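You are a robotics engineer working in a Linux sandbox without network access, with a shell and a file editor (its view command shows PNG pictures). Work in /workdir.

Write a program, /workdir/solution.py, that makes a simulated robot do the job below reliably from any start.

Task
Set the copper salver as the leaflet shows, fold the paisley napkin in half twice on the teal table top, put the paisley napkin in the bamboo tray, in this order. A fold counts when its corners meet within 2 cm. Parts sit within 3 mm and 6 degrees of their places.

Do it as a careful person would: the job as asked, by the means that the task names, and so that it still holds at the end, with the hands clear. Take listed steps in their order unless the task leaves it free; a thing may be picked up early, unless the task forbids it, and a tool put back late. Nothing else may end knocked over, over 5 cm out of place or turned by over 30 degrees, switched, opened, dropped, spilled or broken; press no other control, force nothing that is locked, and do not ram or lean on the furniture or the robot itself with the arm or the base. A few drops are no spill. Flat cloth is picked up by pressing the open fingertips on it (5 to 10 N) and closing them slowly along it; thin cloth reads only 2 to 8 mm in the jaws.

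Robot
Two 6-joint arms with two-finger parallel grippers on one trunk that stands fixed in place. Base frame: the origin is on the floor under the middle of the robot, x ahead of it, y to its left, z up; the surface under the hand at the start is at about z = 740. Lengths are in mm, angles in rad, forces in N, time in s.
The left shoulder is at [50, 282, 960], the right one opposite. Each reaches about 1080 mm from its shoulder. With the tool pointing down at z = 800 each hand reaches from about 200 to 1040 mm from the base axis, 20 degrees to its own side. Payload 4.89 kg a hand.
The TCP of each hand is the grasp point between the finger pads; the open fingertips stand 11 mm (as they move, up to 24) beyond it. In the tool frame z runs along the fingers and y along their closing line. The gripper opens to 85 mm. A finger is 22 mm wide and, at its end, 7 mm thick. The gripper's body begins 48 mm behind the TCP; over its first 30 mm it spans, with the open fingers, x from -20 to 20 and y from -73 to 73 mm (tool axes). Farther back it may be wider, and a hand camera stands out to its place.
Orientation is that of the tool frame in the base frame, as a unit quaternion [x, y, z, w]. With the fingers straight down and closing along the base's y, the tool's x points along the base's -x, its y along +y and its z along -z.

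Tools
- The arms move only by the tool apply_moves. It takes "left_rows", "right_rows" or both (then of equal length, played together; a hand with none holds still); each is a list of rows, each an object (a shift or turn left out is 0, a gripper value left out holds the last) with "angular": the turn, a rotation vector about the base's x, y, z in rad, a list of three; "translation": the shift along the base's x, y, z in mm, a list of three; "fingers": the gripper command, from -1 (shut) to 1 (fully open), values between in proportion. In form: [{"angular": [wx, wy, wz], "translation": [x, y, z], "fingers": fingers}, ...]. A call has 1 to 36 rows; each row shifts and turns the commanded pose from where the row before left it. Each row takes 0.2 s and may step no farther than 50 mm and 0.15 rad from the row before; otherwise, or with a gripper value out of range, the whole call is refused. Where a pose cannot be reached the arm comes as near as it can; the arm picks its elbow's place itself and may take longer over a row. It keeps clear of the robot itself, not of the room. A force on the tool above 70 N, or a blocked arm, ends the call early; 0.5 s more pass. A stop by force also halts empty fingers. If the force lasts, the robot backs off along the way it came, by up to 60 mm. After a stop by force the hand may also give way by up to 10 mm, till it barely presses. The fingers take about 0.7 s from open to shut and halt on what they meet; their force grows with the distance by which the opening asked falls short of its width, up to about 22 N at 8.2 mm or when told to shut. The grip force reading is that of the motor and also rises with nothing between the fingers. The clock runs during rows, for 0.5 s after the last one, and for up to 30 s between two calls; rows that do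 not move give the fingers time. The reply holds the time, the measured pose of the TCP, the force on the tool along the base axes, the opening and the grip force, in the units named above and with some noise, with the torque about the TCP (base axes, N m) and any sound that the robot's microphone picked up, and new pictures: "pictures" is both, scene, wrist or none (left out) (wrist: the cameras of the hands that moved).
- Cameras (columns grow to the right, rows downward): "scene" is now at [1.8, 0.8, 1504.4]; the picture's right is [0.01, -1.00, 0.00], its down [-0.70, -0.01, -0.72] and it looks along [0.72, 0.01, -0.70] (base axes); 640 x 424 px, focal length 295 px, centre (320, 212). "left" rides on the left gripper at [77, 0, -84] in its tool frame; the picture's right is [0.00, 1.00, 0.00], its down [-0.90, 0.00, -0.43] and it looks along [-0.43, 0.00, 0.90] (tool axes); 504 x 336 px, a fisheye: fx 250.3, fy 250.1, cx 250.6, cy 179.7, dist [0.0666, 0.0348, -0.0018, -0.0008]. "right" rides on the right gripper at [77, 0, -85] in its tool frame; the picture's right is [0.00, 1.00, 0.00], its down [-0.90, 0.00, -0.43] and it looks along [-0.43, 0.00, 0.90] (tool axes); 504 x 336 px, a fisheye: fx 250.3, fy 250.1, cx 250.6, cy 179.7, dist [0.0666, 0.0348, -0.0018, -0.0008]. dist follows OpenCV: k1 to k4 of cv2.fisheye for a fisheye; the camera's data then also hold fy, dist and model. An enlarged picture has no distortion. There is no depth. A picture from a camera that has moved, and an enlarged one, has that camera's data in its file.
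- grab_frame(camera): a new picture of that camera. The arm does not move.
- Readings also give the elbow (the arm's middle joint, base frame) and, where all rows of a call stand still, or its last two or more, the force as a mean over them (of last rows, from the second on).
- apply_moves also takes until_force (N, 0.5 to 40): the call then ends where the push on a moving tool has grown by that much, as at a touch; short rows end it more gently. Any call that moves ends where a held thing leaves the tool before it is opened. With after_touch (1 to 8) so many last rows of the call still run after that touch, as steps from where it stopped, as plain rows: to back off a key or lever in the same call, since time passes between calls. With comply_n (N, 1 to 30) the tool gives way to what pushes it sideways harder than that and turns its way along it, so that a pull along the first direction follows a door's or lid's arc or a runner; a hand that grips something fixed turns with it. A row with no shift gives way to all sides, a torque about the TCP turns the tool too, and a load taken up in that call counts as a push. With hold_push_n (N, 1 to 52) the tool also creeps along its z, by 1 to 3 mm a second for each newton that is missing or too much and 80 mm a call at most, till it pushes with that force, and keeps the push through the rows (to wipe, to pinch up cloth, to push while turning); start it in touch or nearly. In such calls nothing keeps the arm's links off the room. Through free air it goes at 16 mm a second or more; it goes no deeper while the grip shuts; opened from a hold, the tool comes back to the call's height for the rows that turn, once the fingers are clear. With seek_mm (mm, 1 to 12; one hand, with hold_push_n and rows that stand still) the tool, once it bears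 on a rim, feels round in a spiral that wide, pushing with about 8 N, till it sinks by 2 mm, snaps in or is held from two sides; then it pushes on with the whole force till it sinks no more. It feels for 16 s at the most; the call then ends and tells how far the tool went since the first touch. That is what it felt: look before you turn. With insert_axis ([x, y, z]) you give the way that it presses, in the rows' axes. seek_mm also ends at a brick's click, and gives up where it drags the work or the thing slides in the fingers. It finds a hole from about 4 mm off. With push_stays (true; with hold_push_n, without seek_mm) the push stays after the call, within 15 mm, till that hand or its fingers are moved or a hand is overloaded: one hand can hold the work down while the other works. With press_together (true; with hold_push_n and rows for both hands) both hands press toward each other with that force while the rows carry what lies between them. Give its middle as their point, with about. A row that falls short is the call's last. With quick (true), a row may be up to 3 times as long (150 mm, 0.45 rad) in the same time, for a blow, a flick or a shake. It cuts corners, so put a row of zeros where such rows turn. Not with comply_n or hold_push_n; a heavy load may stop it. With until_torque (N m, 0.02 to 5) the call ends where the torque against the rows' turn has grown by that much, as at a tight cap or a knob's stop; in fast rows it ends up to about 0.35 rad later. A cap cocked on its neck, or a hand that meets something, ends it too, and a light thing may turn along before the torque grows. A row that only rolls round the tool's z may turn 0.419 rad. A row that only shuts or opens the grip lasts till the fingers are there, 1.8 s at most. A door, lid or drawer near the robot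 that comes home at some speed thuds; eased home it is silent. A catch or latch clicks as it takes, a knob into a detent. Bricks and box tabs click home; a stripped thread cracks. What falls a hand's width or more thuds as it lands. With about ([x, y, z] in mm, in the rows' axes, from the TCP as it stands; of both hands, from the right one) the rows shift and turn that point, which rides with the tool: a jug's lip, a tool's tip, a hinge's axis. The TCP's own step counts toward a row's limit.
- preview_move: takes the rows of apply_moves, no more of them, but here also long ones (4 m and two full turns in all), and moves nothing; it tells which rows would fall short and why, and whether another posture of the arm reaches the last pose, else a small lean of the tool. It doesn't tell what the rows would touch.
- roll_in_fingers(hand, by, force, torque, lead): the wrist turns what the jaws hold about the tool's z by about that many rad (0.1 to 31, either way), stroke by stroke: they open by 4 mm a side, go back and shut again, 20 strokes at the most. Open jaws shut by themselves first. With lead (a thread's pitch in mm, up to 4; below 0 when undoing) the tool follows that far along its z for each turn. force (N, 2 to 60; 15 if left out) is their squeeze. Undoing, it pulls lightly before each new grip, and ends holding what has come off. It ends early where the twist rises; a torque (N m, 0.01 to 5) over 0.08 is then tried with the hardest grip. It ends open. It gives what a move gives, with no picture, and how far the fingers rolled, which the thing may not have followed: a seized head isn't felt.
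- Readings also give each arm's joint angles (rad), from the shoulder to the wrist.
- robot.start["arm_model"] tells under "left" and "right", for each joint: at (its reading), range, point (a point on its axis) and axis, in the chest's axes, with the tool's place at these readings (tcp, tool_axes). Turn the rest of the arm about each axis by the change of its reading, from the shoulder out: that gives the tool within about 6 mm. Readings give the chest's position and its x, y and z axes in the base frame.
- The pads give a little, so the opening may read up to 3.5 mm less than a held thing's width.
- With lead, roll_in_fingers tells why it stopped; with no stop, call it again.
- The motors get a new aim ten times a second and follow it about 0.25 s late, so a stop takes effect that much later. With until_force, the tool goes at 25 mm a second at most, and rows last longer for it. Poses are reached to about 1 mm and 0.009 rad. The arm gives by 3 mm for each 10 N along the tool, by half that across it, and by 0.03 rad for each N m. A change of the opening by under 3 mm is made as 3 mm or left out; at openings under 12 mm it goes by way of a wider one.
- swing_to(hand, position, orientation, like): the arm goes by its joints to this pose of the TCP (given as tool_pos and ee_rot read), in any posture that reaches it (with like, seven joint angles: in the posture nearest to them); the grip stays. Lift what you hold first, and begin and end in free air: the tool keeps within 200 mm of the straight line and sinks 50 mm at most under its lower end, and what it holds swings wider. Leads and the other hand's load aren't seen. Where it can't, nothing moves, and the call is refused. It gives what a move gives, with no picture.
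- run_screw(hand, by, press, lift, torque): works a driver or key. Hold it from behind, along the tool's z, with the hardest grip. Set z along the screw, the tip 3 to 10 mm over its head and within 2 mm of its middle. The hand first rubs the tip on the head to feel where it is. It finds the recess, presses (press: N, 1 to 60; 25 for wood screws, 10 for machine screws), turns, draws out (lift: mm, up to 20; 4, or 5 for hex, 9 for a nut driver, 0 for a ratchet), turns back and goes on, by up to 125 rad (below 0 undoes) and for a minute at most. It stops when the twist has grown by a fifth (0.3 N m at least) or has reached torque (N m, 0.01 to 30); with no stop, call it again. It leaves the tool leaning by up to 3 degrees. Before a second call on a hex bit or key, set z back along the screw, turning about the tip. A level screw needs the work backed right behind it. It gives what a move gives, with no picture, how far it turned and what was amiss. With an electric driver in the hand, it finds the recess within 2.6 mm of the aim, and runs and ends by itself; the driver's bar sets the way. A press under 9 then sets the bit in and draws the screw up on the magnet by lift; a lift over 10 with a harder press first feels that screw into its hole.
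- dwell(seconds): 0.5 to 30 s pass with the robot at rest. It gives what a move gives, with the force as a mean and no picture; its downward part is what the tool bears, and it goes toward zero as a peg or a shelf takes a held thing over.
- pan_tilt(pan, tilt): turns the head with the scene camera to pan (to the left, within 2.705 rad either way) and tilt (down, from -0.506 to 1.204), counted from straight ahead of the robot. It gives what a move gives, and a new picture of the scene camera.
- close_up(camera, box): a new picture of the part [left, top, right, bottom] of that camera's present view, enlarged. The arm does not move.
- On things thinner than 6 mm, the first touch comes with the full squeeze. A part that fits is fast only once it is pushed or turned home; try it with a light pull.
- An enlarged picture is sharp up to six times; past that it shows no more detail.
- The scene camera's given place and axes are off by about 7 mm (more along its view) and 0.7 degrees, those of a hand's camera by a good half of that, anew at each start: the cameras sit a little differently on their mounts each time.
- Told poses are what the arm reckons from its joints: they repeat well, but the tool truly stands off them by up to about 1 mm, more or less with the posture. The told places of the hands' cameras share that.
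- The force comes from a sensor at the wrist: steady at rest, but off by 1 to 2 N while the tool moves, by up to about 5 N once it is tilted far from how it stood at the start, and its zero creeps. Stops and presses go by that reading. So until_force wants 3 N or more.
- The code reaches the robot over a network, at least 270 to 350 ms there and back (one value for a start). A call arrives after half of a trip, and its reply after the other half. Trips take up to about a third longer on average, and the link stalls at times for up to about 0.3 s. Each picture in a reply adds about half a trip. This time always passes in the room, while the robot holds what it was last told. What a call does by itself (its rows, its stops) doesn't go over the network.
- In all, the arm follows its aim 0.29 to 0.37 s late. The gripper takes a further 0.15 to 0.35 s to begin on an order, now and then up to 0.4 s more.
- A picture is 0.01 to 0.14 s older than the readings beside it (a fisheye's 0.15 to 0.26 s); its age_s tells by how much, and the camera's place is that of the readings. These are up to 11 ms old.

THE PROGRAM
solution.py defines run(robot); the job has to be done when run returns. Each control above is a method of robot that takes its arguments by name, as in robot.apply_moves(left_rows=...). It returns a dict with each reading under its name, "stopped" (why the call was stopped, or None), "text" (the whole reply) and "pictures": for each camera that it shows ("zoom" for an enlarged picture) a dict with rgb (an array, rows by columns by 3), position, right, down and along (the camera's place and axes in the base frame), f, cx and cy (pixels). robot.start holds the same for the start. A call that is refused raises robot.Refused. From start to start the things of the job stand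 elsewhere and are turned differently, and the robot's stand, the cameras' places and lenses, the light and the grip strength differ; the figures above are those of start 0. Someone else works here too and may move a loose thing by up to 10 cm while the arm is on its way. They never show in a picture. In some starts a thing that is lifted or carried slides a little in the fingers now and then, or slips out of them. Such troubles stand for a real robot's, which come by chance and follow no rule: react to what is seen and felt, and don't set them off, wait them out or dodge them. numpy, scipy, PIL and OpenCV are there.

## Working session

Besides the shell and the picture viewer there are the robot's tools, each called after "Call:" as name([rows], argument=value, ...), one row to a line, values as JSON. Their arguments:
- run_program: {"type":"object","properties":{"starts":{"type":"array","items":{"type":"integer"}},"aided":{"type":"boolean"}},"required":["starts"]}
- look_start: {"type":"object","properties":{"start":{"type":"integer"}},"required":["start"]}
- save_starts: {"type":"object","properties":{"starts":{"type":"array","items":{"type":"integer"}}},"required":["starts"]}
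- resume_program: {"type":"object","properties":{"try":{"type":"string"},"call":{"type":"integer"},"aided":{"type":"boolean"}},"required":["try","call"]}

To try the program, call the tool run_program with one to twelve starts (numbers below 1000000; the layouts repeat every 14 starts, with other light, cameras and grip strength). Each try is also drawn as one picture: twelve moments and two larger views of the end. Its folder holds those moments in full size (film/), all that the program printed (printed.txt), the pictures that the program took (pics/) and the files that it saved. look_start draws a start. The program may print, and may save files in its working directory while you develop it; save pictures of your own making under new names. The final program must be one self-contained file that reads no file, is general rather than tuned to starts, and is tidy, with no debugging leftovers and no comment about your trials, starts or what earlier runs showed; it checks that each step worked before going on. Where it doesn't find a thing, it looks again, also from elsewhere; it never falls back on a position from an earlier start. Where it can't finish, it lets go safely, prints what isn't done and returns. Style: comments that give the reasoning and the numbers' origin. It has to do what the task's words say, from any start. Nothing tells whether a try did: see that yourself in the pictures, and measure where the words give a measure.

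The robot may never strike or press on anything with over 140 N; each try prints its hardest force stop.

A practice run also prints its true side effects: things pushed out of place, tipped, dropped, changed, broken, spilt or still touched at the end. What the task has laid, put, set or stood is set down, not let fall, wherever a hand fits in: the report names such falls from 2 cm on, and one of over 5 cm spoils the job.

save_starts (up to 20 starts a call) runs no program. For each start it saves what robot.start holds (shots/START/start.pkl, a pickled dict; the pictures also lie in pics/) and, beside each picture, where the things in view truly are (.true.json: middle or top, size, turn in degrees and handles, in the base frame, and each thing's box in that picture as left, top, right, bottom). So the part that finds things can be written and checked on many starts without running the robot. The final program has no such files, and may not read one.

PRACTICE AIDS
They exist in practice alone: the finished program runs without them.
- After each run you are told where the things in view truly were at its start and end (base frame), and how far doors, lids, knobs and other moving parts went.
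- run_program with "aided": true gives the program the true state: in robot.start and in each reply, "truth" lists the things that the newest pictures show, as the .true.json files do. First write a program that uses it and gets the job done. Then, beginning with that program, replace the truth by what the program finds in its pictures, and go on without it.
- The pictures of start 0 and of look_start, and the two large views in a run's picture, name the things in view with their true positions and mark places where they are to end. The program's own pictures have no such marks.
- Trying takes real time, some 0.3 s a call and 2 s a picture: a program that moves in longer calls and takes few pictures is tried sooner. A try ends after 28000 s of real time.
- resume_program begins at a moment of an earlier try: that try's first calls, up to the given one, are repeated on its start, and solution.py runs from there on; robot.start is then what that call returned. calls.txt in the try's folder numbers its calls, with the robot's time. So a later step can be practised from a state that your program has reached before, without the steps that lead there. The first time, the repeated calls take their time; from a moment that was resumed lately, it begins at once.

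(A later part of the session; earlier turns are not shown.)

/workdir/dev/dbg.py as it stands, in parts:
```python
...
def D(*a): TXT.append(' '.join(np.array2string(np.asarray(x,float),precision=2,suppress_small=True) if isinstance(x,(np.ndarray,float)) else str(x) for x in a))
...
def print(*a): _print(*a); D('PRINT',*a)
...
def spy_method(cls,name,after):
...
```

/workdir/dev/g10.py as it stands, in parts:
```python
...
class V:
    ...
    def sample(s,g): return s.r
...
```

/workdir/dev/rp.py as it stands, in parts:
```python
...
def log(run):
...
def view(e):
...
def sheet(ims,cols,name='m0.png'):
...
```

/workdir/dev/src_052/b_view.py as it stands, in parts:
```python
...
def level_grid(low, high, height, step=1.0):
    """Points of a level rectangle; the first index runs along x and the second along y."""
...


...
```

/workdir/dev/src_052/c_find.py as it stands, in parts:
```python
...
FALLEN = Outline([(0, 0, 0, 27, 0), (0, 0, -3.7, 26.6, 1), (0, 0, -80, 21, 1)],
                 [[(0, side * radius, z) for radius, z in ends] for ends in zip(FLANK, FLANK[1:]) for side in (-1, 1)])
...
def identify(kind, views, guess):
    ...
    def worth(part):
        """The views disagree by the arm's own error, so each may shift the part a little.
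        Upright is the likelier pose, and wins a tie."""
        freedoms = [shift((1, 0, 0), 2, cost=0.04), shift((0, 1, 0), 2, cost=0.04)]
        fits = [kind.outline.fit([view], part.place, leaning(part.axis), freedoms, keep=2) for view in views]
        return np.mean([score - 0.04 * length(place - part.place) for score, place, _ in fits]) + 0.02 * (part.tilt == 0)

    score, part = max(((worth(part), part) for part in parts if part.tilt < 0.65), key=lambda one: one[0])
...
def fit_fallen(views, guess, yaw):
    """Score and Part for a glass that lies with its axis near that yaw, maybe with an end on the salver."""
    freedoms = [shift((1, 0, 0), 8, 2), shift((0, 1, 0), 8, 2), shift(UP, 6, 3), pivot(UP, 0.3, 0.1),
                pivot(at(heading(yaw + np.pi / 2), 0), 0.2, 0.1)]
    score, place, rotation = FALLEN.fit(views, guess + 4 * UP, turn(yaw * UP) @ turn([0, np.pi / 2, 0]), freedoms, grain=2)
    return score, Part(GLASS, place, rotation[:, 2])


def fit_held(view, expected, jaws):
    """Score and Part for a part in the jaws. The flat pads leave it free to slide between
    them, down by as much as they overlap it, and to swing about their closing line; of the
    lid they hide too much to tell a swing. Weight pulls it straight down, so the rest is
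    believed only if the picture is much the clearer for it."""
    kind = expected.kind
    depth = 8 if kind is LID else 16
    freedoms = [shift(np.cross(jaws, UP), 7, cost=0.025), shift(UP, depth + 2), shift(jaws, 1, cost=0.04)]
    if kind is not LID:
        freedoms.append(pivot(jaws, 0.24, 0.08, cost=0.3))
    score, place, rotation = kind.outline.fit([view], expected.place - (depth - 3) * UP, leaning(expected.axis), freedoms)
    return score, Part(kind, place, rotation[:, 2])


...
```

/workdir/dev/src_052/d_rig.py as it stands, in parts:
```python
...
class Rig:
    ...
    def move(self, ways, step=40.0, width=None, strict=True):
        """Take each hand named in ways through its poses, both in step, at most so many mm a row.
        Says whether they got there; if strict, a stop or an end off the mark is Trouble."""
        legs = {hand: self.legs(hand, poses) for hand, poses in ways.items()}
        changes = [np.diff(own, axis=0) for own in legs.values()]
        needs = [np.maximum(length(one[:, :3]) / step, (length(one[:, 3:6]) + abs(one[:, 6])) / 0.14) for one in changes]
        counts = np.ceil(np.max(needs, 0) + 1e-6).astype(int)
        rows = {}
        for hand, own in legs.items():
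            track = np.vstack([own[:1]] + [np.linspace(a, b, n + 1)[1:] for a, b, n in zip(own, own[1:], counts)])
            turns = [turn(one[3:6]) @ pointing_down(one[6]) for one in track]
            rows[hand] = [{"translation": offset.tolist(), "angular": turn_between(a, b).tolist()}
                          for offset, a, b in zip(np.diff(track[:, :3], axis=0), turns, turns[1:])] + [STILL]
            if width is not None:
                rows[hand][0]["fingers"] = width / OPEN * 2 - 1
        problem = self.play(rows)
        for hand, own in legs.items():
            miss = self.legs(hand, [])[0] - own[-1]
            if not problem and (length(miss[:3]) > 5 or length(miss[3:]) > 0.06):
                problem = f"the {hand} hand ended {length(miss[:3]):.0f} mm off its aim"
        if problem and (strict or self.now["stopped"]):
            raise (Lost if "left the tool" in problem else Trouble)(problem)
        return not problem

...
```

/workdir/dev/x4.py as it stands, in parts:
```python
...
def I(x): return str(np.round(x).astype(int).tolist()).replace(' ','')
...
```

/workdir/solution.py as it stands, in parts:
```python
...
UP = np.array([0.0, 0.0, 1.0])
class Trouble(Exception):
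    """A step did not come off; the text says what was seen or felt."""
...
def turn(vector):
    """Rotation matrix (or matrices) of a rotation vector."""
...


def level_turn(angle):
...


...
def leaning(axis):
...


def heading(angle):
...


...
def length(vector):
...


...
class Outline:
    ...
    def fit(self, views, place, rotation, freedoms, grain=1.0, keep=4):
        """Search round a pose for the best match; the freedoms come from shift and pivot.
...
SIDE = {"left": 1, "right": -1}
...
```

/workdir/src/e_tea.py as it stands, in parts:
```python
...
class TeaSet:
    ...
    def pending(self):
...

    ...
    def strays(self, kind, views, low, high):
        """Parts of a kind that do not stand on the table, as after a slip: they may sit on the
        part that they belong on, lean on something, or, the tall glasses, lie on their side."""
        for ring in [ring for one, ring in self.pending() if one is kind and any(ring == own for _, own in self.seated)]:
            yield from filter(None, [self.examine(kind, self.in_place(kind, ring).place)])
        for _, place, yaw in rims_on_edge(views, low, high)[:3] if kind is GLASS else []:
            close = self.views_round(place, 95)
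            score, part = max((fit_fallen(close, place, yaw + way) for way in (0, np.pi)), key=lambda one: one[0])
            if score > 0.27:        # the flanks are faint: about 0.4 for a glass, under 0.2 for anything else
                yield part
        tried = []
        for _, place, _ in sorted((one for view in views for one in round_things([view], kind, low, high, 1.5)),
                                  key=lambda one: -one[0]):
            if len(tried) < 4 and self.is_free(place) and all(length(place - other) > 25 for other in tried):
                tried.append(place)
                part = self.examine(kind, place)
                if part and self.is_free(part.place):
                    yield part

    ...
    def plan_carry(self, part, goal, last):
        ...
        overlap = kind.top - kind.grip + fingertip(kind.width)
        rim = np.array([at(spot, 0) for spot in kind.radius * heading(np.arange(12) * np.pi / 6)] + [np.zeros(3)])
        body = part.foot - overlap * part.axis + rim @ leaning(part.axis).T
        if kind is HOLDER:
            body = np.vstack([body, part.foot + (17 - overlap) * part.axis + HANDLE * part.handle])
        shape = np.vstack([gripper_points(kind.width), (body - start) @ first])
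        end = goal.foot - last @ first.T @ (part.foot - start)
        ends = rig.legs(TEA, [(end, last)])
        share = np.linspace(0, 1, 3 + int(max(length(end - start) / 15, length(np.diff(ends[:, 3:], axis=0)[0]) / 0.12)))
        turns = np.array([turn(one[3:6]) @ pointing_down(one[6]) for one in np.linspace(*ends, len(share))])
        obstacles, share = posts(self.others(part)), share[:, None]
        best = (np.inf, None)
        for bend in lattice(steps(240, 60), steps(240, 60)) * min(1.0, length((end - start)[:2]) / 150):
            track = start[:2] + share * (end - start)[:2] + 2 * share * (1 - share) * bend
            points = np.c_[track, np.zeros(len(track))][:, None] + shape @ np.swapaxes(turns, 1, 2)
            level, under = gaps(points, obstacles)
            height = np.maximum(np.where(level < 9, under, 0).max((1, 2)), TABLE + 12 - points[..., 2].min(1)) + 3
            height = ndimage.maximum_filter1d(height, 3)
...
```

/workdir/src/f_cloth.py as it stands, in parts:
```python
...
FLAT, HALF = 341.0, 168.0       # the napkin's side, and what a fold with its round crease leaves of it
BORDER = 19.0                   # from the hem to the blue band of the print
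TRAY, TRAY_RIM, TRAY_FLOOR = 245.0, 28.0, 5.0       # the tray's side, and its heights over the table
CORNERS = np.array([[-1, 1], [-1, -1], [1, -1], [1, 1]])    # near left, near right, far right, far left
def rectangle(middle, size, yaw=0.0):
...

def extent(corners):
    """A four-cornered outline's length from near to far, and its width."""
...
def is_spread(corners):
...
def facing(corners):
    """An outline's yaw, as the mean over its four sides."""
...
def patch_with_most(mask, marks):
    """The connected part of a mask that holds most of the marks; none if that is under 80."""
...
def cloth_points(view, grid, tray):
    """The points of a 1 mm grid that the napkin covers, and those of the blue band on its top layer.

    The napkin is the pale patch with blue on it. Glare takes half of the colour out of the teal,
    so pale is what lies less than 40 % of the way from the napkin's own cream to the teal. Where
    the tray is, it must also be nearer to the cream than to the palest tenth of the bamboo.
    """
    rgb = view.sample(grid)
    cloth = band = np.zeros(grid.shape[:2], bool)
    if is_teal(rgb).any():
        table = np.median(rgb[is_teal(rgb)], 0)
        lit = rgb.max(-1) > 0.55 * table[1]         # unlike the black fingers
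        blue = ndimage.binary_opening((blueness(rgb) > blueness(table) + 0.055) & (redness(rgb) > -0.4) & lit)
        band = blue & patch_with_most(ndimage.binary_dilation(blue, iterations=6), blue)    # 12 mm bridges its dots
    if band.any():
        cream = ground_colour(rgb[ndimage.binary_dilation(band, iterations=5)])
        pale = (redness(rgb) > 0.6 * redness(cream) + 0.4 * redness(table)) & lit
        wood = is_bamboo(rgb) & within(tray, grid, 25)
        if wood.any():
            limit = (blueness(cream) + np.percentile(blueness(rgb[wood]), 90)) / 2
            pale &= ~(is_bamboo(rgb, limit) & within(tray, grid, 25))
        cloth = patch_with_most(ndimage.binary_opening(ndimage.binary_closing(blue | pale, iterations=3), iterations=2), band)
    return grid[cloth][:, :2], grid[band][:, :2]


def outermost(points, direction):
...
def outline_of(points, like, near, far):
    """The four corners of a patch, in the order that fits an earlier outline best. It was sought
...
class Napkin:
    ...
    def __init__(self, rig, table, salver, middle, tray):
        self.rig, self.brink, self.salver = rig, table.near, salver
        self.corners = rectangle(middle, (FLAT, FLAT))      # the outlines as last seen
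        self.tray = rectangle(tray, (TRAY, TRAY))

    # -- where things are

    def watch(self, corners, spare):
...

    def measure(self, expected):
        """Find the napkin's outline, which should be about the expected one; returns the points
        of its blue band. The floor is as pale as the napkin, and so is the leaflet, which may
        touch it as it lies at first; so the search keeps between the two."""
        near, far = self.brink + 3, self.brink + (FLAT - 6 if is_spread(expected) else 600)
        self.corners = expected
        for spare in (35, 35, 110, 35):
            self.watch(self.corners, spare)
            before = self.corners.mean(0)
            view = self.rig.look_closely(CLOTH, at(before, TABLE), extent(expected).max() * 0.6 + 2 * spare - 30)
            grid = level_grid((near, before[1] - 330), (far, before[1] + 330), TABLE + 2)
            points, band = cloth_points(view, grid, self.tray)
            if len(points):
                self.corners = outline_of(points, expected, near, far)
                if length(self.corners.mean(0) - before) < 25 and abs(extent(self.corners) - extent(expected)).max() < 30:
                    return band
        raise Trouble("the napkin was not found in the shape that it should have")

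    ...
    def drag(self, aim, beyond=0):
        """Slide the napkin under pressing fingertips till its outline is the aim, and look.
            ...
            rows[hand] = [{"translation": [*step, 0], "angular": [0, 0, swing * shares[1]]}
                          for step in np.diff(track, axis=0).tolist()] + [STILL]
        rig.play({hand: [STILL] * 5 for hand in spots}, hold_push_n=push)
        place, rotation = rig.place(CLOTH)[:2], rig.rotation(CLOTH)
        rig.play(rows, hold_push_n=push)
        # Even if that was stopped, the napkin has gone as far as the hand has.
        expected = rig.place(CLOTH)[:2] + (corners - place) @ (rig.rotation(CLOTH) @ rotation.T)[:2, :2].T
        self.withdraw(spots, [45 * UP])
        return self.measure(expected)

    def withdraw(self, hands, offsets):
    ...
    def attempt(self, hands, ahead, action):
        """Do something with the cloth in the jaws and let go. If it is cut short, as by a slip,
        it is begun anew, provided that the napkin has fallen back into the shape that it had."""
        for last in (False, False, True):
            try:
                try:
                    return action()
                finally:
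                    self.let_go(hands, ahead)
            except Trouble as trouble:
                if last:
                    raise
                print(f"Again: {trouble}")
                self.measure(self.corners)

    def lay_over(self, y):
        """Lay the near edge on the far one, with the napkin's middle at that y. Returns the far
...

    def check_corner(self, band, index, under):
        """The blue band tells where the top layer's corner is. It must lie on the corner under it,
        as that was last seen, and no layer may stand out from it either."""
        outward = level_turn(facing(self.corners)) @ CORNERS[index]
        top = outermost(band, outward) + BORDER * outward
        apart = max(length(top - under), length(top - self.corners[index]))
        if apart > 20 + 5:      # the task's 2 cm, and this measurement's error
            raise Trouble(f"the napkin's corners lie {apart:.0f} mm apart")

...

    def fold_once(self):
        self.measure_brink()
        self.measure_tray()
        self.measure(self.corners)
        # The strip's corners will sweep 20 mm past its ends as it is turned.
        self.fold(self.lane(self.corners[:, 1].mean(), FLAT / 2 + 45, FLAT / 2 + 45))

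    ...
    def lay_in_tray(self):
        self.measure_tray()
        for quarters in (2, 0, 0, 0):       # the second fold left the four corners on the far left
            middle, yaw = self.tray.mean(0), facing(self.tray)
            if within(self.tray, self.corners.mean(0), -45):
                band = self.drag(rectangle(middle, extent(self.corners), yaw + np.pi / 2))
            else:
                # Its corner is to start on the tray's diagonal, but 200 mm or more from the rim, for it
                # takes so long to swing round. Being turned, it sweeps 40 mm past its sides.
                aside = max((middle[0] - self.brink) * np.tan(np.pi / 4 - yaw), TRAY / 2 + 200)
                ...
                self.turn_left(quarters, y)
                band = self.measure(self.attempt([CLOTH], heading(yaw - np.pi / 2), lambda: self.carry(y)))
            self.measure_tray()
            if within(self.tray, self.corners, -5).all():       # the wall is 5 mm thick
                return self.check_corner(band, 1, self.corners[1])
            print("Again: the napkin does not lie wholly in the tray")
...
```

```bash
cd /workdir; python3 - <<'E'
p='src/f_cloth.py'; s=open(p).read()
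def rep(a,b):
    global s
    assert s.count(a)==1,(a,s.count(a)); s=s.replace(a,b)
rep('''        self.tray = rectangle(tray, (TRAY, TRAY))

''','''        self.tray = rectangle(tray, (TRAY, TRAY))
        self.band = None                                    # the points of the top layer's blue band

''')
rep('''    def measure(self, expected):
        """Find the napkin's outline, which should be about the expected one; returns the points
        of its blue band. The floor is as pale as the napkin, and so is the leaflet, which may
        touch it as it lies at first; so the search keeps between the two."""''',
'''    def measure(self, expected, spares=(35, 35, 110, 35)):
        """Find the napkin's outline, which should be about the expected one, in views with so much
        to spare round it. The floor is as pale as the napkin, and so is the leaflet, which may
        touch it as it lies at first; so the search keeps between the two."""''')
rep('''        self.corners = expected
        for spare in (35, 35, 110, 35):''','''        self.corners = expected
        for spare in spares:''')
rep('''            points, band = cloth_points(view, grid, self.tray)
            if len(points):
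                self.corners = outline_of(points, expected, near, far)
                if length(self.corners.mean(0) - before) < 25 and abs(extent(self.corners) - extent(expected)).max() < 30:
                    return band
''','''            points, self.band = cloth_points(view, grid, self.tray)
            if len(points):
                self.corners = outline_of(points, expected, near, far)
                misshapen = abs(extent(self.corners) - extent(expected)).max() > 30
                if length(self.corners.mean(0) - before) < 25 and not misshapen:
                    return
''')
rep("        return self.measure(expected)\n","        self.measure(expected)\n")
a=s.index("    def check_corner("); b=s.index("    def fold_once(")
s=s[:a]+'''    def check_corner(self, index, *under):
        """The blue band tells where the top layer's corner is. No layer may stand out from it, and it
        must lie on any corner under it, as that was last seen. If not, look again from higher up."""
        for last in (False, True):
            outward = level_turn(facing(self.corners)) @ CORNERS[index]
            top = outermost(self.band, outward) + BORDER * outward
            apart = length(top - np.array([self.corners[index], *under])).max()
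            if apart < 20 + 5:      # the task's 2 cm, and this measurement's error
                return
            if last:
                raise Trouble(f"the napkin's corners lie {apart:.0f} mm apart")
            self.measure(self.corners, (80, 35))

    def fold(self, y):
        first = is_spread(self.corners)
        far = self.attempt(SIDE, heading(0.0), lambda: self.lay_over(y))
        self.measure(np.array([far["left"] - [HALF, 0], far["right"] - [HALF, 0], far["right"], far["left"]]))
        self.check_corner(3, far["left"])
        if first:
            self.check_corner(2, far["right"])

'''+s[b:]
rep("band = self.drag(rectangle(middle","self.drag(rectangle(middle")
rep("band = self.measure(self.attempt(","self.measure(self.attempt(")
rep("return self.check_corner(band, 1, self.corners[1])","return self.check_corner(1)")
open(p,'w').write(s)
p='src/z_run.py'; s=open(p).read()
rep('''    except Trouble as trouble:
        print(f"Stopped''','''    except (Trouble, robot.Refused) as trouble:
        print(f"Stopped''')
open(p,'w').write(s)
E
cat > dev/x8.py <<'E'
spy_method(TeaSet,'examine',lambda s,r,k,g:D(TRUTH['n'],'examine',k.name,I(g),None if r is None else (I(r.place),int(np.degrees(r.tilt)))))
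def _cc(s,r,i,*u):
    o=level_turn(facing(s.corners))@CORNERS[i]; top=outermost(s.band,o)+BORDER*o; D('   check',i,I(top-u[0]) if u else '',I(top-s.corners[i]))
spy_method(Napkin,'check_corner',_cc)
E
dev/mk.sh; awk 'length>120{print FILENAME":"FNR": "length}' src/*.py; python3 -m pyflakes solution.py; python3 -m pycodestyle --max-line-length=120 solution.py | head -30; cat dev/x4.py dev/x6.py dev/fz.sh; cat dev/dbg.py
```

```text
src/c_find.py:198: 121
src/c_find.py:213: 123
src/c_find.py:227: 122
src/d_rig.py:118: 121
src/e_tea.py:127: 121
src/e_tea.py:220: 121
src/f_cloth.py:69: 126

STARTS={545.4:0,626.3:1,693.0:2,544.4:3,674.4:4,684.9:5,595.9:6,395.5:7,631.7:8,720.2:9,683.9:10,652.7:11,576.5:12,512.9:13}
def I(x): return str(np.round(x).astype(int).tolist()).replace(' ','')
def tnap():
    for t in TRUTH.get('t') or []:
        if t['name']=='paisley napkin': return t
def _meas(s,r,*a):
    t=tnap(); o=[s.brink,0]
    D(TRUTH['n'],'seen',I(s.corners-o),*(['T',I(np.array(t['own_corners'])[:,:2]-o),'top',int(t['top_z']-740)] if t else []))
    if sys._getframe(2).f_code.co_name=='fold': D('   top',*[I(outermost(r,w)+BORDER*w-o) for w in (level_turn(facing(s.corners))@[1,k] for k in (1,-1))])
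    if t and t['lies_open']<.7 and sys._getframe(3).f_code.co_name!='slide_to_brink':
        C=np.array(t['own_corners']); D('   d03',I((C[0]-C[3])[:2]),'d12',I((C[1]-C[2])[:2]),*(['d32',I((C[3]-C[2])[:2]),'MAX %.0f'%max(length(a-c) for a in C for c in C)] if t['lies_open']<.4 else []))
spy_method(Napkin,'measure',_meas)
def _far(s,r,h,e,z):
    t=tnap(); o=[s.brink,0]
    D(TRUTH['n'],'far',h[0],I(r-o),'exp',I(r-e),*(['T',I(np.array(t['own_corners'])[:,:2]-o)] if t and h=='right' else []),s.rig.width(h))
spy_method(Napkin,'far_corner',_far)
spy_method(Napkin,'measure_brink',lambda s,r:D('brink',s.brink))
def _tray(s,r):
    t=[t for t in TRUTH.get('t') or [] if t['name']=='guest basket']
    D('tray',I(s.tray.mean(0)),*(['err',I(s.tray.mean(0)-t[0]['top'][:2]),int((np.degrees(facing(s.tray))-t[0]['yaw']+45)%90-45)] if t else []))
spy_method(Napkin,'measure_tray',_tray)
spy_method(Napkin,'take_edge',lambda s,r,*a:D(TRUTH['n'],'scoop',[s.rig.width(h) for h in r]))
def hide(rig):
    rig.robot.pan_tilt(pan=2.5,tilt=-0.4)
    rig.move({h:[(at(rig.place(h),max(950,rig.place(h)[2])),None),(np.array([250,650*SIDE[h],950]),pointing_down(SIDE[h]*1.5))] for h in SIDE},step=45,strict=False)

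# fuzz: let parts go in mid-carry (dev only)
DROPS=Counter(); RNG=[None]
_carry=TeaSet.carry
def carry(self,part,goal,last):
    rig=self.rig; key=len(self.seated)
    if DROPS[key]>=WANT[part.kind] or part.tilt>.3 or goal.foot[2]<741: return _carry(self,part,goal,last)
    DROPS[key]+=1; frac=RNG[0].uniform(.15,.8)
    self.shift_held(part, lambda: rig.go(TEA, rig.place(TEA) + 12 * UP, step=10))
    way=self.plan_carry(part,goal,last); play=rig.play
    def cut(rows,**k):
        r=rows[TEA]; i=max(1,min(len(r)-1,int(frac*len(r)))); r=[dict(x) for x in r[:i+3]]; r[i]['fingers']=(part.kind.width+12)/OPEN*2-1
        return play({TEA:r},**k)
    rig.play=cut
    try: rig.move({TEA:way},step=25,strict=False)
    finally: rig.play=play
    rig.robot.dwell(seconds=1.5); r=rig.robot.grab_frame(camera='scene')
    D('DROP',part.kind.name,key,'%.2f'%frac,'hand-goal',I(rig.place(TEA)-goal.foot-part.kind.grip*UP))
    raise Lost('dropped')
TeaSet.carry=carry
def short(): return ' '.join('%s%s/%d'%(t['name'].split()[-1][0],I(np.array(t['centre'])-[0,0,740]),t['tilt']) for t in TRUTH['t'] if t['name'] in _NM and (t['tilt']>2 or t['centre'][2]-740>_NM[t['name']].top/2+1))
spy_method(TeaSet,'survey',lambda s,r,*a:D('   true',short()))
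spy_method(TeaSet,'stand_up',lambda s,r,*a:D(TRUTH['n'],'stood'))
spy_method(TeaSet,'examine',lambda s,r,k,g:D(TRUTH['n'],'examine',k.name,I(g),None if r is None else (I(r.place),int(np.degrees(r.tilt)))))
spy_method(TeaSet,'review',lambda s,r:D(TRUTH['n'],'review',len(s.seated)))
spy_fit('fit_fallen')
WANT={POT:1,LID:1,HOLDER:1,GLASS:1}
def topple(tea):
    rig=tea.rig; rng=RNG[0]; opts=[]
    for g in [p for p in tea.loose if p.kind is GLASS]:
        for a in rng.uniform(-np.pi,np.pi,30):
            P=np.array([at(g.place[:2]+d*heading(a),760) for d in (50,100)])
            room=min(gaps(P,posts(tea.others(g)))[0].min(),P[:,0].min()-tea.table.near-20,tea.table.left-20-P[:,1].max(),tea.salver.distance(P[:,:2]).min()+20,P[:,1].min()-tea.salver.middle[1]+170)
            opts.append((min(room,50)+rng.uniform(0,5),a,g))
    _,a,g=max(opts,key=lambda o:o[0])
    tea.take(g,g); rig.go(TEA,rig.place(TEA)+14*UP,step=8)
    R=min((pointing_down(a+k) for k in (0,np.pi)),key=lambda R:abs(roll_of(TEA,rig.place(TEA),R)))
    rig.go(TEA,None,R); ch=turn(.7*at(heading(a+np.pi/2),0)); foot=rig.place(TEA)-72*UP
    rig.go(TEA,foot+4*UP+ch@(72*UP),ch@R,strict=False); rig.jaws([TEA],75); rig.go(TEA,at(rig.place(TEA),CLEAR),strict=False); rig.robot.dwell(seconds=4)
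    D('DROP topple',int(np.degrees(a)))
def ups(tea):
    tea.survey(None)
    for k in range(2):
        try:
            topple(tea); tea.survey(None)
            for g in [p for p in tea.loose if p.tilt>1.2]: tea.stand_up(g)
        except Trouble as t: print('T',t)
        tea.survey(None)
_survey=TeaSet.survey
class Enough(Exception): pass
def survey(self,d):
    if TRUTH['n']>650: raise Enough()
    return _survey(self,d)
TeaSet.survey=survey
def fuzz(robot):
    global _print; keep=_print; _print=lambda *a:None
    RNG[0]=np.random.default_rng(int(robot.start['pictures']['scene']['rgb'].sum()))
    rig=Rig(robot); table,salver,_,_=get_ready(rig,TEA); tea=TeaSet(rig,table,salver)
    try: ups(tea); tea.set_all(); keep('OK')
    except Enough: keep('enough',len(tea.seated))
    except Trouble as t: keep('FAIL',len(tea.seated),t)
    finally: _print=keep
    hide(rig)
_run=fuzz
#!/bin/bash
for d in /workdir/runs/$1_*; do echo "== ${d##*start}"; grep -E 'DROP|true|PRINT|^[0-9]+ examine|stood|STOP|Error' $d/dbg.txt | grep -v -E 'Again: dropped|true *$' | sed -E 's/PRINT Again: //; s/p\[9[0-9]+,[0-9]+,24\]\/0//; s/l\[9[0-9]+,[0-9]+,52\]\/0//; s/h\[8(4[4-9]|9[4-9]),[0-9]+,24\]\/0//g; s/g\[8(4[4-9]|9[4-9]),[0-9]+,54\]\/0//g; s/hand-goal //; s/^[0-9]+ examine [a-z ]+\[[^]]*\]/ex/; s/[()'"'"']//g; s/is no longer where it was seen/gone/; s/ +/ /g' | grep -v -E 'true *$' | awk '!(seen[$0]++>1)' | cut -c1-100 | head -${2:-40} | tr '\n' '|'; echo; done


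# ===== development wrapper (not part of the final program)
import pickle, sys, time, traceback
LOG=[]; TXT=[]; TRUTH={}
def D(*a): TXT.append(' '.join(np.array2string(np.asarray(x,float),precision=2,suppress_small=True) if isinstance(x,(np.ndarray,float)) else str(x) for x in a))
_print=print
def print(*a): _print(*a); D('PRINT',*a)
class Spy:
    def __init__(s,r): s.r=r; s.start=r.start; s.Refused=r.Refused; s.n=0; s.state=r.start
    def __getattr__(s,name):
        def call(**k):
            r=getattr(s.r,name)(**k); s.n+=1
            if 'left_tool_pos' in r: s.state=r
            if r.get('truth'): TRUTH['t']=r['truth']
            st=[f.name for f in traceback.extract_stack()[:-1] if f.name not in('<lambda>','call','look','look_closely','<module>','run','_run','run_path','_run_code','_run_module_code','_run_module_as_main')]
            if r.get('stopped') and 'until_force' not in k: D(s.n,'STOP',r['stopped'][:90],'/'.join(st))
            for c,p in r['pictures'].items():
                cam=k.get('camera',c); rig=TRUTH.get('rig')
                LOG.append(dict(tag='%d %s'%(s.n,'/'.join(st[-2:])),n=s.n,cam=cam,pic=p,err=None if rig is None or cam=='scene' else rig.error[cam],gains=None if rig is None or cam=='scene' else rig.gains[cam],truth=r.get('truth'),state={a:b for a,b in s.state.items() if a not in('pictures','text','arm_model','truth')}))
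            TRUTH['n']=s.n
            return r
        return call
_NM={'sugar pot':POT,'sugar pot lid':LID,'glass holder':HOLDER,'guest glass':GLASS}
def true_part(part):
    best=None
    for t in TRUTH.get('t') or []:
        if _NM.get(t['name']) is part.kind:
            p=np.array(t['centre'])+[0,0,part.kind.rim-part.kind.top/2]; a=np.radians(t['yaw'])
            if part.kind is HOLDER: p[:2]-=9.3*heading(a)
            if best is None or length(p-part.place)<length(best[0]-part.place): best=(p,a,t['tilt'])
    return best
def spy_fit(name):
    f=globals()[name]
    def g(*a,**k):
        t0=time.process_time(); sc,o=f(*a,**k); who=sys._getframe(1).f_code.co_name
        if isinstance(o,Salver):
            t=[t for t in TRUTH.get('t') or [] if t['name']=='copper salver']
            D(TRUTH['n'],name,who,sc,o.middle,float(np.degrees(o.yaw)),*(['ERR',o.middle-t[0]['centre'][:2]] if t else []))
        else:
            t=true_part(o); D(TRUTH['n'],name,who,o.kind.name,sc,o.place,'tilt',float(np.degrees(o.tilt)),*(['ERR',o.place-t[0],t[2]] if t else []),'cpu %.1f'%(time.process_time()-t0))
        return sc,o
    globals()[name]=g
for _n in('fit_standing','fit_leaning','fit_held','fit_salver'): spy_fit(_n)
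def spy_method(cls,name,after):
    f=getattr(cls,name)
    def g(self,*a,**k):
        r=f(self,*a,**k); after(self,r,*a); return r
    g.__name__=name; setattr(cls,name,g)
spy_method(Rig,'__init__',lambda s,r,*a:TRUTH.update(rig=s))
spy_method(Rig,'calibrate',lambda s,r,h,*a:D('calib',h,s.error[h]*[1,1,1,1e3,1e3,1e3],s.gains[h]))
spy_method(TeaSet,'survey',lambda s,r,*a:D(TRUTH['n'],'survey',*[x for p in s.loose for x in (p.kind.name,p.place[:2],None if p.handle is None else int(np.degrees(bearing(p.handle))))]))
spy_method(TeaSet,'plan_grip',lambda s,r,*a:D(TRUTH['n'],'grip',*[np.array([bearing(-R[:,0]),np.arccos(min(1,-R[2,2]))]) for R in r]))
spy_method(TeaSet,'plan_carry',lambda s,r,p,*a:D(TRUTH['n'],'carry',*[int(q[2]-p.kind.grip-TABLE) for q,_ in r[::3]]))
spy_method(TeaSet,'align',lambda s,r,p,g,n:D(TRUTH['n'],'aligned',p.foot-g.foot,n))
spy_method(TeaSet,'lower',lambda s,r,p,g,*a:D(TRUTH['n'],'lower',r,p.foot-g.foot,bool(s.rig.now['stopped'])))
_run=run
def run(robot):
    try: _run(Spy(robot))
    except Exception as e: D(traceback.format_exc()); _print('CRASH',repr(e)[:100],traceback.extract_tb(e.__traceback__)[-1].name)
    finally:
        pickle.dump(LOG,open('log.pkl','wb')); open('dbg.txt','w').write('\n'.join(TXT)+'\n')
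python3.13: No module named pyflakes
python3.13: No module named pycodestyle
```

```bash
cd /workdir; python3 - <<'E'
def edit(p,*pairs):
    s=open(p).read()
    for a,b in pairs:
        assert s.count(a)==1,(a,s.count(a)); s=s.replace(a,b)
    open(p,'w').write(s)
edit('src/c_find.py',
("""        return np.mean([score - 0.04 * length(place - part.place) for score, place, _ in fits]) + 0.02 * (part.tilt == 0)
""","""        scores = [score - 0.04 * length(place - part.place) for score, place, _ in fits]
        return np.mean(scores) + 0.02 * (part.tilt == 0)
"""),
("""    score, place, rotation = FALLEN.fit(views, guess + 4 * UP, turn(yaw * UP) @ turn([0, np.pi / 2, 0]), freedoms, grain=2)
""","""    lying = turn(yaw * UP) @ turn([0, np.pi / 2, 0])
    score, place, rotation = FALLEN.fit(views, guess + 4 * UP, lying, freedoms, grain=2)
"""),
("""    score, place, rotation = kind.outline.fit([view], expected.place - (depth - 3) * UP, leaning(expected.axis), freedoms)
""","""    middle = expected.place - (depth - 3) * UP
    score, place, rotation = kind.outline.fit([view], middle, leaning(expected.axis), freedoms)
"""))
edit('src/d_rig.py',
("""        needs = [np.maximum(length(one[:, :3]) / step, (length(one[:, 3:6]) + abs(one[:, 6])) / 0.14) for one in changes]
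""","""        needs = [np.maximum(length(one[:, :3]) / step, (length(one[:, 3:6]) + abs(one[:, 6])) / 0.14)
                 for one in changes]        # a row may turn by 0.15 rad
"""))
edit('src/e_tea.py',
("""        for ring in [ring for one, ring in self.pending() if one is kind and any(ring == own for _, own in self.seated)]:
""","""        taken = {ring for _, ring in self.seated}
        for ring in [ring for one, ring in self.pending() if one is kind and ring in taken]:
"""),
("""        share = np.linspace(0, 1, 3 + int(max(length(end - start) / 15, length(np.diff(ends[:, 3:], axis=0)[0]) / 0.12)))
""","""        share = np.linspace(0, 1, 3 + int(max(length(end - start) / 15, length(ends[1, 3:] - ends[0, 3:]) / 0.12)))
"""))
edit('src/f_cloth.py',
("""        cloth = patch_with_most(ndimage.binary_opening(ndimage.binary_closing(blue | pale, iterations=3), iterations=2), band)
""","""        whole = ndimage.binary_opening(ndimage.binary_closing(blue | pale, iterations=3), iterations=2)
        cloth = patch_with_most(whole, band)
"""))
edit('dev/x4.py',("outermost(r,w)","outermost(s.band,w)"))
# two blank lines between the files
import glob
fs=sorted(glob.glob('src/*.py'))
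for i,f in enumerate(fs):
    s=open(f).read().strip('\n')+'\n'
    open(f,'w').write(('\n\n' if i else '')+s)
E
awk 'length>120{print FILENAME":"FNR": "length}' src/*.py; dev/mk.sh; grep -n -B3 -A1 '^# ------' solution.py | head -70; dev/mk.sh dev/dbg.py dev/x4.py dev/x6.py
```

```text
26-    """What was in the fingers has left them."""
27-
28-
29:# ---------------------------------------------------------------- geometry
30-
--
92-    return np.stack(np.meshgrid(*axes, indexing="ij"), -1).reshape(-1, len(axes))
93-
94-
95:# ---------------------------------------------------------------- pictures
96-
--
358-    return result.x
359-
360-
361:# ---------------------------------------------------------------- the tea set: what it looks like
362-
--
602-    return score, Salver(place[:2], float(bearing(rotation[:, 0])))
603-
604-
605:# ---------------------------------------------------------------- the robot
606-
--
802-        self.gains[hand] = self.gains[hand] * CREAM * cream[1] / cream
803-
804-
805:# ---------------------------------------------------------------- the tea set: handling it
806-
--
1279-        and part.tilt < np.radians(4) and turned < np.radians(3.5)
1280-
1281-
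1282:# ---------------------------------------------------------------- the napkin: what it looks like
1283-
--
1368-    return corners
1369-
1370-
1371:# ---------------------------------------------------------------- the napkin: handling it
1372-
--
1696-        raise Trouble("the napkin does not lie wholly in the tray")
1697-
1698-
1699:# ---------------------------------------------------------------- the job
1700-
```

Call:
run_program(starts=[14,16,18,20,22,24,26,27], aided=true)

```text
start 14: the program ran to its end; ended at 1053 s after 492 calls; force stops 0; side effects: none; picture: runs/053_start14/film.png
truly, at the start (base frame, mm): glass holder middle [730.0, 412.0, 760.0], turned 16.0 degrees; guest glass middle [853.0, 381.0, 780.0], turned 100.0 degrees; glass holder middle [740.0, 170.0, 760.0], turned 85.0 degrees; guest glass middle [657.0, 194.0, 780.0], turned -88.0 degrees; sugar pot middle [726.0, 67.0, 760.0], turned 111.0 degrees; sugar pot lid middle [628.0, 111.0, 755.0], turned 106.0 degrees; paisley napkin middle [830.0, -179.0, 740.0], its own corners [[651.0, -4.0, 741.0], [658.0, -347.0, 741.0], [1000.0, -347.0, 741.0], [993.0, -3.0, 741.0]], 100% lying open; teal table top top [963.0, -150.0, 740.0], turned -90.0 degrees; guest basket top [866.0, -507.0, 745.0], turned -89.0 degrees; copper salver middle [878.0, 180.0, 746.0], turned -90.0 degrees; bamboo tray middle [866.0, -507.0, 754.0], turned -89.0 degrees
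truly, at the end (base frame, mm): glass holder middle [847.0, 216.0, 764.0], turned -92.0 degrees; guest glass middle [847.0, 225.0, 794.0], turned 110.0 degrees; glass holder middle [845.0, 125.0, 764.0], turned -90.0 degrees; guest glass middle [846.0, 135.0, 794.0], turned -92.0 degrees; sugar pot middle [914.0, 179.0, 764.0], turned 121.0 degrees; sugar pot lid middle [915.0, 180.0, 792.0], turned 111.0 degrees; paisley napkin middle [830.0, -179.0, 740.0], its own corners [[651.0, -4.0, 741.0], [658.0, -347.0, 741.0], [1000.0, -347.0, 741.0], [993.0, -3.0, 741.0]], 100% lying open; teal table top top [963.0, -150.0, 740.0], turned -90.0 degrees
OK

start 16: the program ran to its end; ended at 1052 s after 476 calls; force stops 0; side effects: none; picture: runs/053_start16/film.png
truly, at the start (base frame, mm): glass holder middle [760.0, 402.0, 760.0], turned 39.0 degrees; guest glass middle [638.0, 257.0, 780.0], turned 109.0 degrees; glass holder middle [730.0, 264.0, 760.0], turned 115.0 degrees; guest glass middle [718.0, 495.0, 780.0], turned 66.0 degrees; sugar pot middle [729.0, 101.0, 760.0], turned -82.0 degrees; sugar pot lid middle [637.0, 122.0, 755.0], turned -25.0 degrees; paisley napkin middle [826.0, -108.0, 740.0], its own corners [[644.0, 64.0, 741.0], [658.0, -280.0, 741.0], [999.0, -272.0, 741.0], [985.0, 71.0, 741.0]], 100% lying open; teal table top top [963.0, -100.0, 740.0], turned -90.0 degrees; guest basket top [911.0, -446.0, 745.0], turned -105.0 degrees; bamboo tray middle [911.0, -446.0, 754.0], turned -105.0 degrees; copper salver middle [878.0, 230.0, 746.0], turned -90.0 degrees
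truly, at the end (base frame, mm): glass holder middle [847.0, 266.0, 764.0], turned -91.0 degrees; guest glass middle [848.0, 185.0, 794.0], turned 108.0 degrees; glass holder middle [847.0, 175.0, 764.0], turned -91.0 degrees; guest glass middle [848.0, 276.0, 794.0], turned 166.0 degrees; sugar pot middle [915.0, 230.0, 764.0], turned -70.0 degrees; sugar pot lid middle [915.0, 230.0, 792.0], turned -21.0 degrees; paisley napkin middle [826.0, -108.0, 740.0], its own corners [[644.0, 64.0, 741.0], [658.0, -280.0, 741.0], [999.0, -272.0, 741.0], [985.0, 71.0, 741.0]], 100% lying open; teal table top top [963.0, -100.0, 740.0], turned -90.0 degrees
OK

start 18: the program ran to its end; ended at 1828 s after 702 calls; force stops 0; side effects: none; picture: runs/053_start18/film.png
truly, at the start (base frame, mm): glass holder middle [809.0, 417.0, 760.0], turned -174.0 degrees; guest glass middle [634.0, 338.0, 780.0], turned -35.0 degrees; glass holder middle [749.0, 235.0, 760.0], turned 101.0 degrees; guest glass middle [668.0, 218.0, 780.0], turned -112.0 degrees; sugar pot middle [744.0, 107.0, 760.0], turned 123.0 degrees; sugar pot lid middle [642.0, 70.0, 755.0], turned -75.0 degrees; paisley napkin middle [855.0, -157.0, 740.0], its own corners [[676.0, 18.0, 741.0], [684.0, -325.0, 741.0], [1025.0, -325.0, 741.0], [1018.0, 19.0, 741.0]], 100% lying open; teal table top top [963.0, -150.0, 740.0], turned -90.0 degrees; guest basket top [893.0, -513.0, 745.0], turned -103.0 degrees; bamboo tray middle [893.0, -513.0, 754.0], turned -103.0 degrees; copper salver middle [878.0, 180.0, 746.0], turned -90.0 degrees
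truly, at the end (base frame, mm): glass holder middle [847.0, 215.0, 764.0], turned -90.0 degrees; guest glass middle [677.0, 373.0, 780.0], turned 5.0 degrees; glass holder middle [847.0, 125.0, 764.0], turned -89.0 degrees; guest glass middle [756.0, 304.0, 764.0], turned 71.0 degrees; sugar pot middle [915.0, 180.0, 764.0], turned 127.0 degrees; sugar pot lid middle [915.0, 181.0, 792.0], turned -61.0 degrees; paisley napkin middle [855.0, -157.0, 740.0], its own corners [[676.0, 18.0, 741.0], [684.0, -325.0, 741.0], [1025.0, -325.0, 741.0], [1018.0, 19.0, 741.0]], 100% lying open; teal table top top [963.0, -150.0, 740.0], turned -90.0 degrees
enough 4

start 20: the program ran to its end; ended at 1038 s after 478 calls; force stops 0; side effects: none; picture: runs/053_start20/film.png
truly, at the start (base frame, mm): glass holder middle [686.0, 448.0, 760.0], turned 107.0 degrees; guest glass middle [783.0, 547.0, 780.0], turned 114.0 degrees; glass holder middle [751.0, 348.0, 760.0], turned 87.0 degrees; guest glass middle [631.0, 284.0, 780.0], turned -144.0 degrees; sugar pot middle [748.0, 164.0, 760.0], turned -95.0 degrees; sugar pot lid middle [658.0, 193.0, 755.0], turned -97.0 degrees; paisley napkin middle [788.0, -70.0, 740.0], its own corners [[606.0, 102.0, 741.0], [620.0, -241.0, 741.0], [961.0, -235.0, 741.0], [947.0, 109.0, 741.0]], 100% lying open; teal table top top [963.0, -50.0, 740.0], turned -90.0 degrees; guest basket top [875.0, -435.0, 745.0], turned -82.0 degrees; copper salver middle [878.0, 280.0, 746.0], turned -90.0 degrees
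truly, at the end (base frame, mm): glass holder middle [846.0, 316.0, 764.0], turned -93.0 degrees; guest glass middle [847.0, 326.0, 794.0], turned 161.0 degrees; glass holder middle [848.0, 225.0, 764.0], turned -88.0 degrees; guest glass middle [848.0, 235.0, 794.0], turned -143.0 degrees; sugar pot middle [915.0, 280.0, 764.0], turned -83.0 degrees; sugar pot lid middle [915.0, 280.0, 792.0], turned -88.0 degrees; paisley napkin middle [788.0, -70.0, 740.0], its own corners [[606.0, 102.0, 741.0], [620.0, -241.0, 741.0], [961.0, -235.0, 741.0], [947.0, 109.0, 741.0]], 100% lying open; teal table top top [963.0, -50.0, 740.0], turned -90.0 degrees
OK

start 22: the program ran to its end; ended at 1111 s after 517 calls; force stops 0; side effects: none; picture: runs/053_start22/film.png
truly, at the start (base frame, mm): glass holder middle [850.0, 386.0, 760.0], turned 134.0 degrees; guest glass middle [683.0, 355.0, 780.0], turned -88.0 degrees; glass holder middle [695.0, 191.0, 760.0], turned 89.0 degrees; guest glass middle [713.0, 88.0, 780.0], turned -1.0 degrees; sugar pot middle [605.0, 250.0, 760.0], turned -120.0 degrees; sugar pot lid middle [637.0, 105.0, 755.0], turned -88.0 degrees; paisley napkin middle [840.0, -158.0, 740.0], its own corners [[664.0, 20.0, 741.0], [666.0, -324.0, 741.0], [1007.0, -328.0, 741.0], [1005.0, 15.0, 741.0]], 100% lying open; teal table top top [963.0, -150.0, 740.0], turned -90.0 degrees; guest basket top [871.0, -462.0, 745.0], turned -90.0 degrees
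truly, at the end (base frame, mm): glass holder middle [847.0, 215.0, 764.0], turned -90.0 degrees; guest glass middle [848.0, 225.0, 794.0], turned -108.0 degrees; glass holder middle [847.0, 126.0, 764.0], turned -90.0 degrees; guest glass middle [847.0, 136.0, 794.0], turned 2.0 degrees; sugar pot middle [916.0, 181.0, 764.0], turned -101.0 degrees; sugar pot lid middle [917.0, 180.0, 792.0], turned -78.0 degrees; paisley napkin middle [840.0, -158.0, 740.0], its own corners [[664.0, 20.0, 741.0], [666.0, -324.0, 741.0], [1007.0, -328.0, 741.0], [1005.0, 15.0, 741.0]], 100% lying open; teal table top top [963.0, -150.0, 740.0], turned -90.0 degrees
OK

start 24: the program ran to its end; ended at 1138 s after 526 calls; force stops 0; side effects: none; picture: runs/053_start24/film.png
truly, at the start (base frame, mm): glass holder middle [786.0, 558.0, 760.0], turned -169.0 degrees; guest glass middle [700.0, 456.0, 780.0], turned 104.0 degrees; glass holder middle [771.0, 351.0, 760.0], turned 91.0 degrees; guest glass middle [687.0, 372.0, 780.0], turned -85.0 degrees; sugar pot middle [767.0, 257.0, 760.0], turned 94.0 degrees; sugar pot lid middle [681.0, 287.0, 755.0], turned -115.0 degrees; paisley napkin middle [880.0, 20.0, 740.0], its own corners [[705.0, 199.0, 741.0], [705.0, -144.0, 741.0], [1046.0, -151.0, 741.0], [1046.0, 192.0, 741.0]], 100% lying open; teal table top top [1013.0, 50.0, 740.0], turned -90.0 degrees; guest basket top [913.0, -329.0, 745.0], turned -79.0 degrees; copper salver middle [928.0, 380.0, 746.0], turned -90.0 degrees; bamboo tray middle [913.0, -329.0, 754.0], turned -79.0 degrees
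truly, at the end (base frame, mm): glass holder middle [898.0, 415.0, 764.0], turned -89.0 degrees; guest glass middle [897.0, 425.0, 794.0], turned 36.0 degrees; glass holder middle [897.0, 325.0, 764.0], turned -90.0 degrees; guest glass middle [897.0, 335.0, 794.0], turned -91.0 degrees; sugar pot middle [964.0, 380.0, 764.0], turned 104.0 degrees; sugar pot lid middle [964.0, 380.0, 792.0], turned -112.0 degrees; paisley napkin middle [880.0, 20.0, 740.0], its own corners [[705.0, 199.0, 741.0], [705.0, -144.0, 741.0], [1046.0, -151.0, 741.0], [1046.0, 192.0, 741.0]], 100% lying open; teal table top top [1013.0, 50.0, 740.0], turned -90.0 degrees
OK

start 26: the program ran to its end; ended at 1657 s after 686 calls; force stops 0; side effects: none; picture: runs/053_start26/film.png
truly, at the start (base frame, mm): glass holder middle [813.0, 332.0, 760.0], turned 154.0 degrees; guest glass middle [792.0, 436.0, 780.0], turned 169.0 degrees; glass holder middle [735.0, 219.0, 760.0], turned 89.0 degrees; guest glass middle [645.0, 157.0, 780.0], turned -143.0 degrees; sugar pot middle [738.0, 95.0, 760.0], turned 10.0 degrees; sugar pot lid middle [688.0, 311.0, 755.0], turned 112.0 degrees; paisley napkin middle [854.0, -165.0, 740.0], its own corners [[674.0, 9.0, 741.0], [683.0, -334.0, 741.0], [1025.0, -332.0, 741.0], [1016.0, 11.0, 741.0]], 100% lying open; teal table top top [963.0, -150.0, 740.0], turned -90.0 degrees; guest basket top [831.0, -522.0, 745.0], turned -110.0 degrees; copper salver middle [878.0, 180.0, 746.0], turned -90.0 degrees; bamboo tray middle [831.0, -522.0, 754.0], turned -110.0 degrees
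truly, at the end (base frame, mm): glass holder middle [847.0, 125.0, 764.0], turned -90.0 degrees; guest glass middle [686.0, 481.0, 780.0], turned 144.0 degrees; glass holder middle [699.0, 225.0, 760.0], turned 109.0 degrees; guest glass middle [645.0, 157.0, 780.0], turned -143.0 degrees; sugar pot middle [915.0, 180.0, 764.0], turned 12.0 degrees; sugar pot lid middle [916.0, 180.0, 792.0], turned 99.0 degrees; paisley napkin middle [854.0, -165.0, 740.0], its own corners [[674.0, 9.0, 741.0], [683.0, -334.0, 741.0], [1025.0, -332.0, 741.0], [1016.0, 11.0, 741.0]], 100% lying open; teal table top top [963.0, -150.0, 740.0], turned -90.0 degrees
enough 3

start 27: the program ran to its end; ended at 1398 s after 596 calls; force stops 0; side effects: none; picture: runs/053_start27/film.png
truly, at the start (base frame, mm): glass holder middle [893.0, 524.0, 760.0], turned 155.0 degrees; guest glass middle [688.0, 351.0, 780.0], turned -88.0 degrees; glass holder middle [792.0, 409.0, 760.0], turned 171.0 degrees; guest glass middle [730.0, 264.0, 780.0], turned 105.0 degrees; sugar pot middle [788.0, 170.0, 760.0], turned -106.0 degrees; sugar pot lid middle [697.0, 166.0, 755.0], turned -118.0 degrees; paisley napkin middle [889.0, -87.0, 740.0], its own corners [[711.0, 89.0, 741.0], [717.0, -254.0, 741.0], [1058.0, -255.0, 741.0], [1052.0, 88.0, 741.0]], 100% lying open; teal table top top [1013.0, -50.0, 740.0], turned -90.0 degrees; guest basket top [930.0, -466.0, 745.0], turned -95.0 degrees
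truly, at the end (base frame, mm): glass holder middle [897.0, 317.0, 764.0], turned -91.0 degrees; guest glass middle [897.0, 326.0, 794.0], turned -72.0 degrees; glass holder middle [896.0, 226.0, 764.0], turned -89.0 degrees; guest glass middle [896.0, 236.0, 794.0], turned 16.0 degrees; sugar pot middle [965.0, 280.0, 764.0], turned -98.0 degrees; sugar pot lid middle [965.0, 279.0, 792.0], turned -101.0 degrees; paisley napkin middle [889.0, -87.0, 740.0], its own corners [[711.0, 89.0, 741.0], [717.0, -254.0, 741.0], [1058.0, -255.0, 741.0], [1052.0, 88.0, 741.0]], 100% lying open; teal table top top [1013.0, -50.0, 740.0], turned -90.0 degrees
OK
```

```bash
cd /workdir; dev/fz.sh 053 70 | awk '/^== (18|26|27)/{p=1;print;next} /^==/{p=0} p'
```

```text
== 18
DROP topple 20| true g[698,351,24]/87|70 stood|DROP topple 78| true g[671,410,24]/86|122 stood|DROP sugar pot 0 0.33 [-97,-42,38]|ex [773,123,786], 12| true p[779,122,27]/18|the sugar pot gone|ex [772,122,786], 18| true p[779,122,27]/18|DROP lid 1 0.30 [-156,-63,-7]|ex [723,102,751], 0|DROP glass holder 2 0.55 [-36,33,38]|ex [818,417,781], 0|ex [817,174,790], 15| true h[803,174,33]/16 |DROP glass holder 3 0.49 [-12,78,38]|ex [857,346,780], 0|DROP glass 4 0.60 [-63,40,47]|ex [676,372,822], 0|ex [676,372,822], 0|ex None|ex None| true g[756,304,24]/86 |there is no room or no reach to stand the fallen glass up| true g[756,304,24]/86 |there is no room or no reach to stand the fallen glass up|ex [676,372,822], 1|ex [676,372,822], 1|
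== 26
DROP topple -176| true g[729,430,24]/87|69 STOP stopped in row 5 left hand: the held thing left the tool; the commanded pose is now the fuzz|PRINT T the glass slipped out of the fingers| true g[727,494,24]/86|DROP topple -54| true g[689,480,24]/87|144 stood|DROP sugar pot 0 0.23 [-117,-56,39]|ex [766,115,780], 0|DROP lid 1 0.51 [-106,81,22]|ex [781,283,757], 18| true l[779,282,22]/18|DROP glass holder 2 0.38 [-65,43,39]|ex [822,330,780], 0|ex [822,330,780], 0|ex None|ex None| true h[699,225,20]/90 | true h[699,225,20]/90 |no loose glass holder was found|no loose glass holder was found|
== 27
DROP topple 40| true g[786,297,24]/87|76 stood|DROP topple 70| true g[713,408,24]/87|128 stood|DROP sugar pot 0 0.24 [-117,-73,38]|ex [820,191,786], 17| true p[827,192,26]/17|DROP lid 1 0.32 [-199,-89,-7]|ex [745,181,750], 0|DROP glass holder 2 0.61 [-24,43,38]|ex [901,519,780], 0|ex [869,299,791], 5| true h[861,293,31]/5 |DROP glass holder 3 0.27 [4,130,38]|ex [930,476,780], 0|DROP glass 4 0.73 [0,0,64]|ex [715,487,822], 0|ex [715,487,822], 0|ex None|ex None| true g[821,246,30]/96 |471 stood|DROP glass 5 0.77 [-17,14,66]| true g[784,350,24]/86 |566 stood|
```

```bash
cd /workdir; cat > dev/g11.py <<'E'
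exec(open('/workdir/dev/rp.py').read())
ims=[]
for run in ('053_start18','053_start26'):
    L=log(run); es=[e for e in L if e['tag'].endswith('survey')]
    for e in es[-7:-4][1:3]:
        g=level_grid((590,50),(990,500),755); ims.append(view(e).sample(g)[::-1,::-1])
    print([(t['name'],t['centre'],t['yaw'],t['tilt']) for t in es[-6]['truth'] if 'glass' in t['name']])
sheet(ims,4)
E
python3 dev/g11.py; grep -n 'fit_fallen' runs/053_start18/dbg.txt | tail -4 | cut -c1-200
```

```text
[('glass holder', [847.0, 215.0, 764.0], -90.0, 0), ('guest glass', [677.0, 373.0, 780.0], 5.0, 0), ('glass holder', [847.0, 125.0, 764.0], -89.0, 0), ('guest glass', [756.0, 304.0, 764.0], 71.0, 86)]
[('glass holder', [847.0, 125.0, 764.0], -90.0, 0), ('guest glass', [686.0, 481.0, 780.0], 144.0, 0), ('glass holder', [699.0, 225.0, 760.0], 109.0, 90), ('guest glass', [645.0, 157.0, 780.0], -143.0, 0)]
470:636 fit_fallen <genexpr> glass 0.45 [725.1  330.1  767.25] tilt 85.7 ERR [-30.9   26.1  -36.75] 86 cpu 4.4
471:636 fit_fallen <genexpr> glass 0.21 [726.7  329.   766.95] tilt 98.02 ERR [-29.3   25.   -37.05] 86 cpu 3.9
533:691 fit_fallen <genexpr> glass 0.45 [725.1  329.9  766.95] tilt 85.99 ERR [-30.9   25.9  -37.05] 86 cpu 4.3
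534:691 fit_fallen <genexpr> glass 0.21 [725.   330.   768.75] tilt 92.86 ERR [-31.    26.   -35.25] 86 cpu 3.0
```

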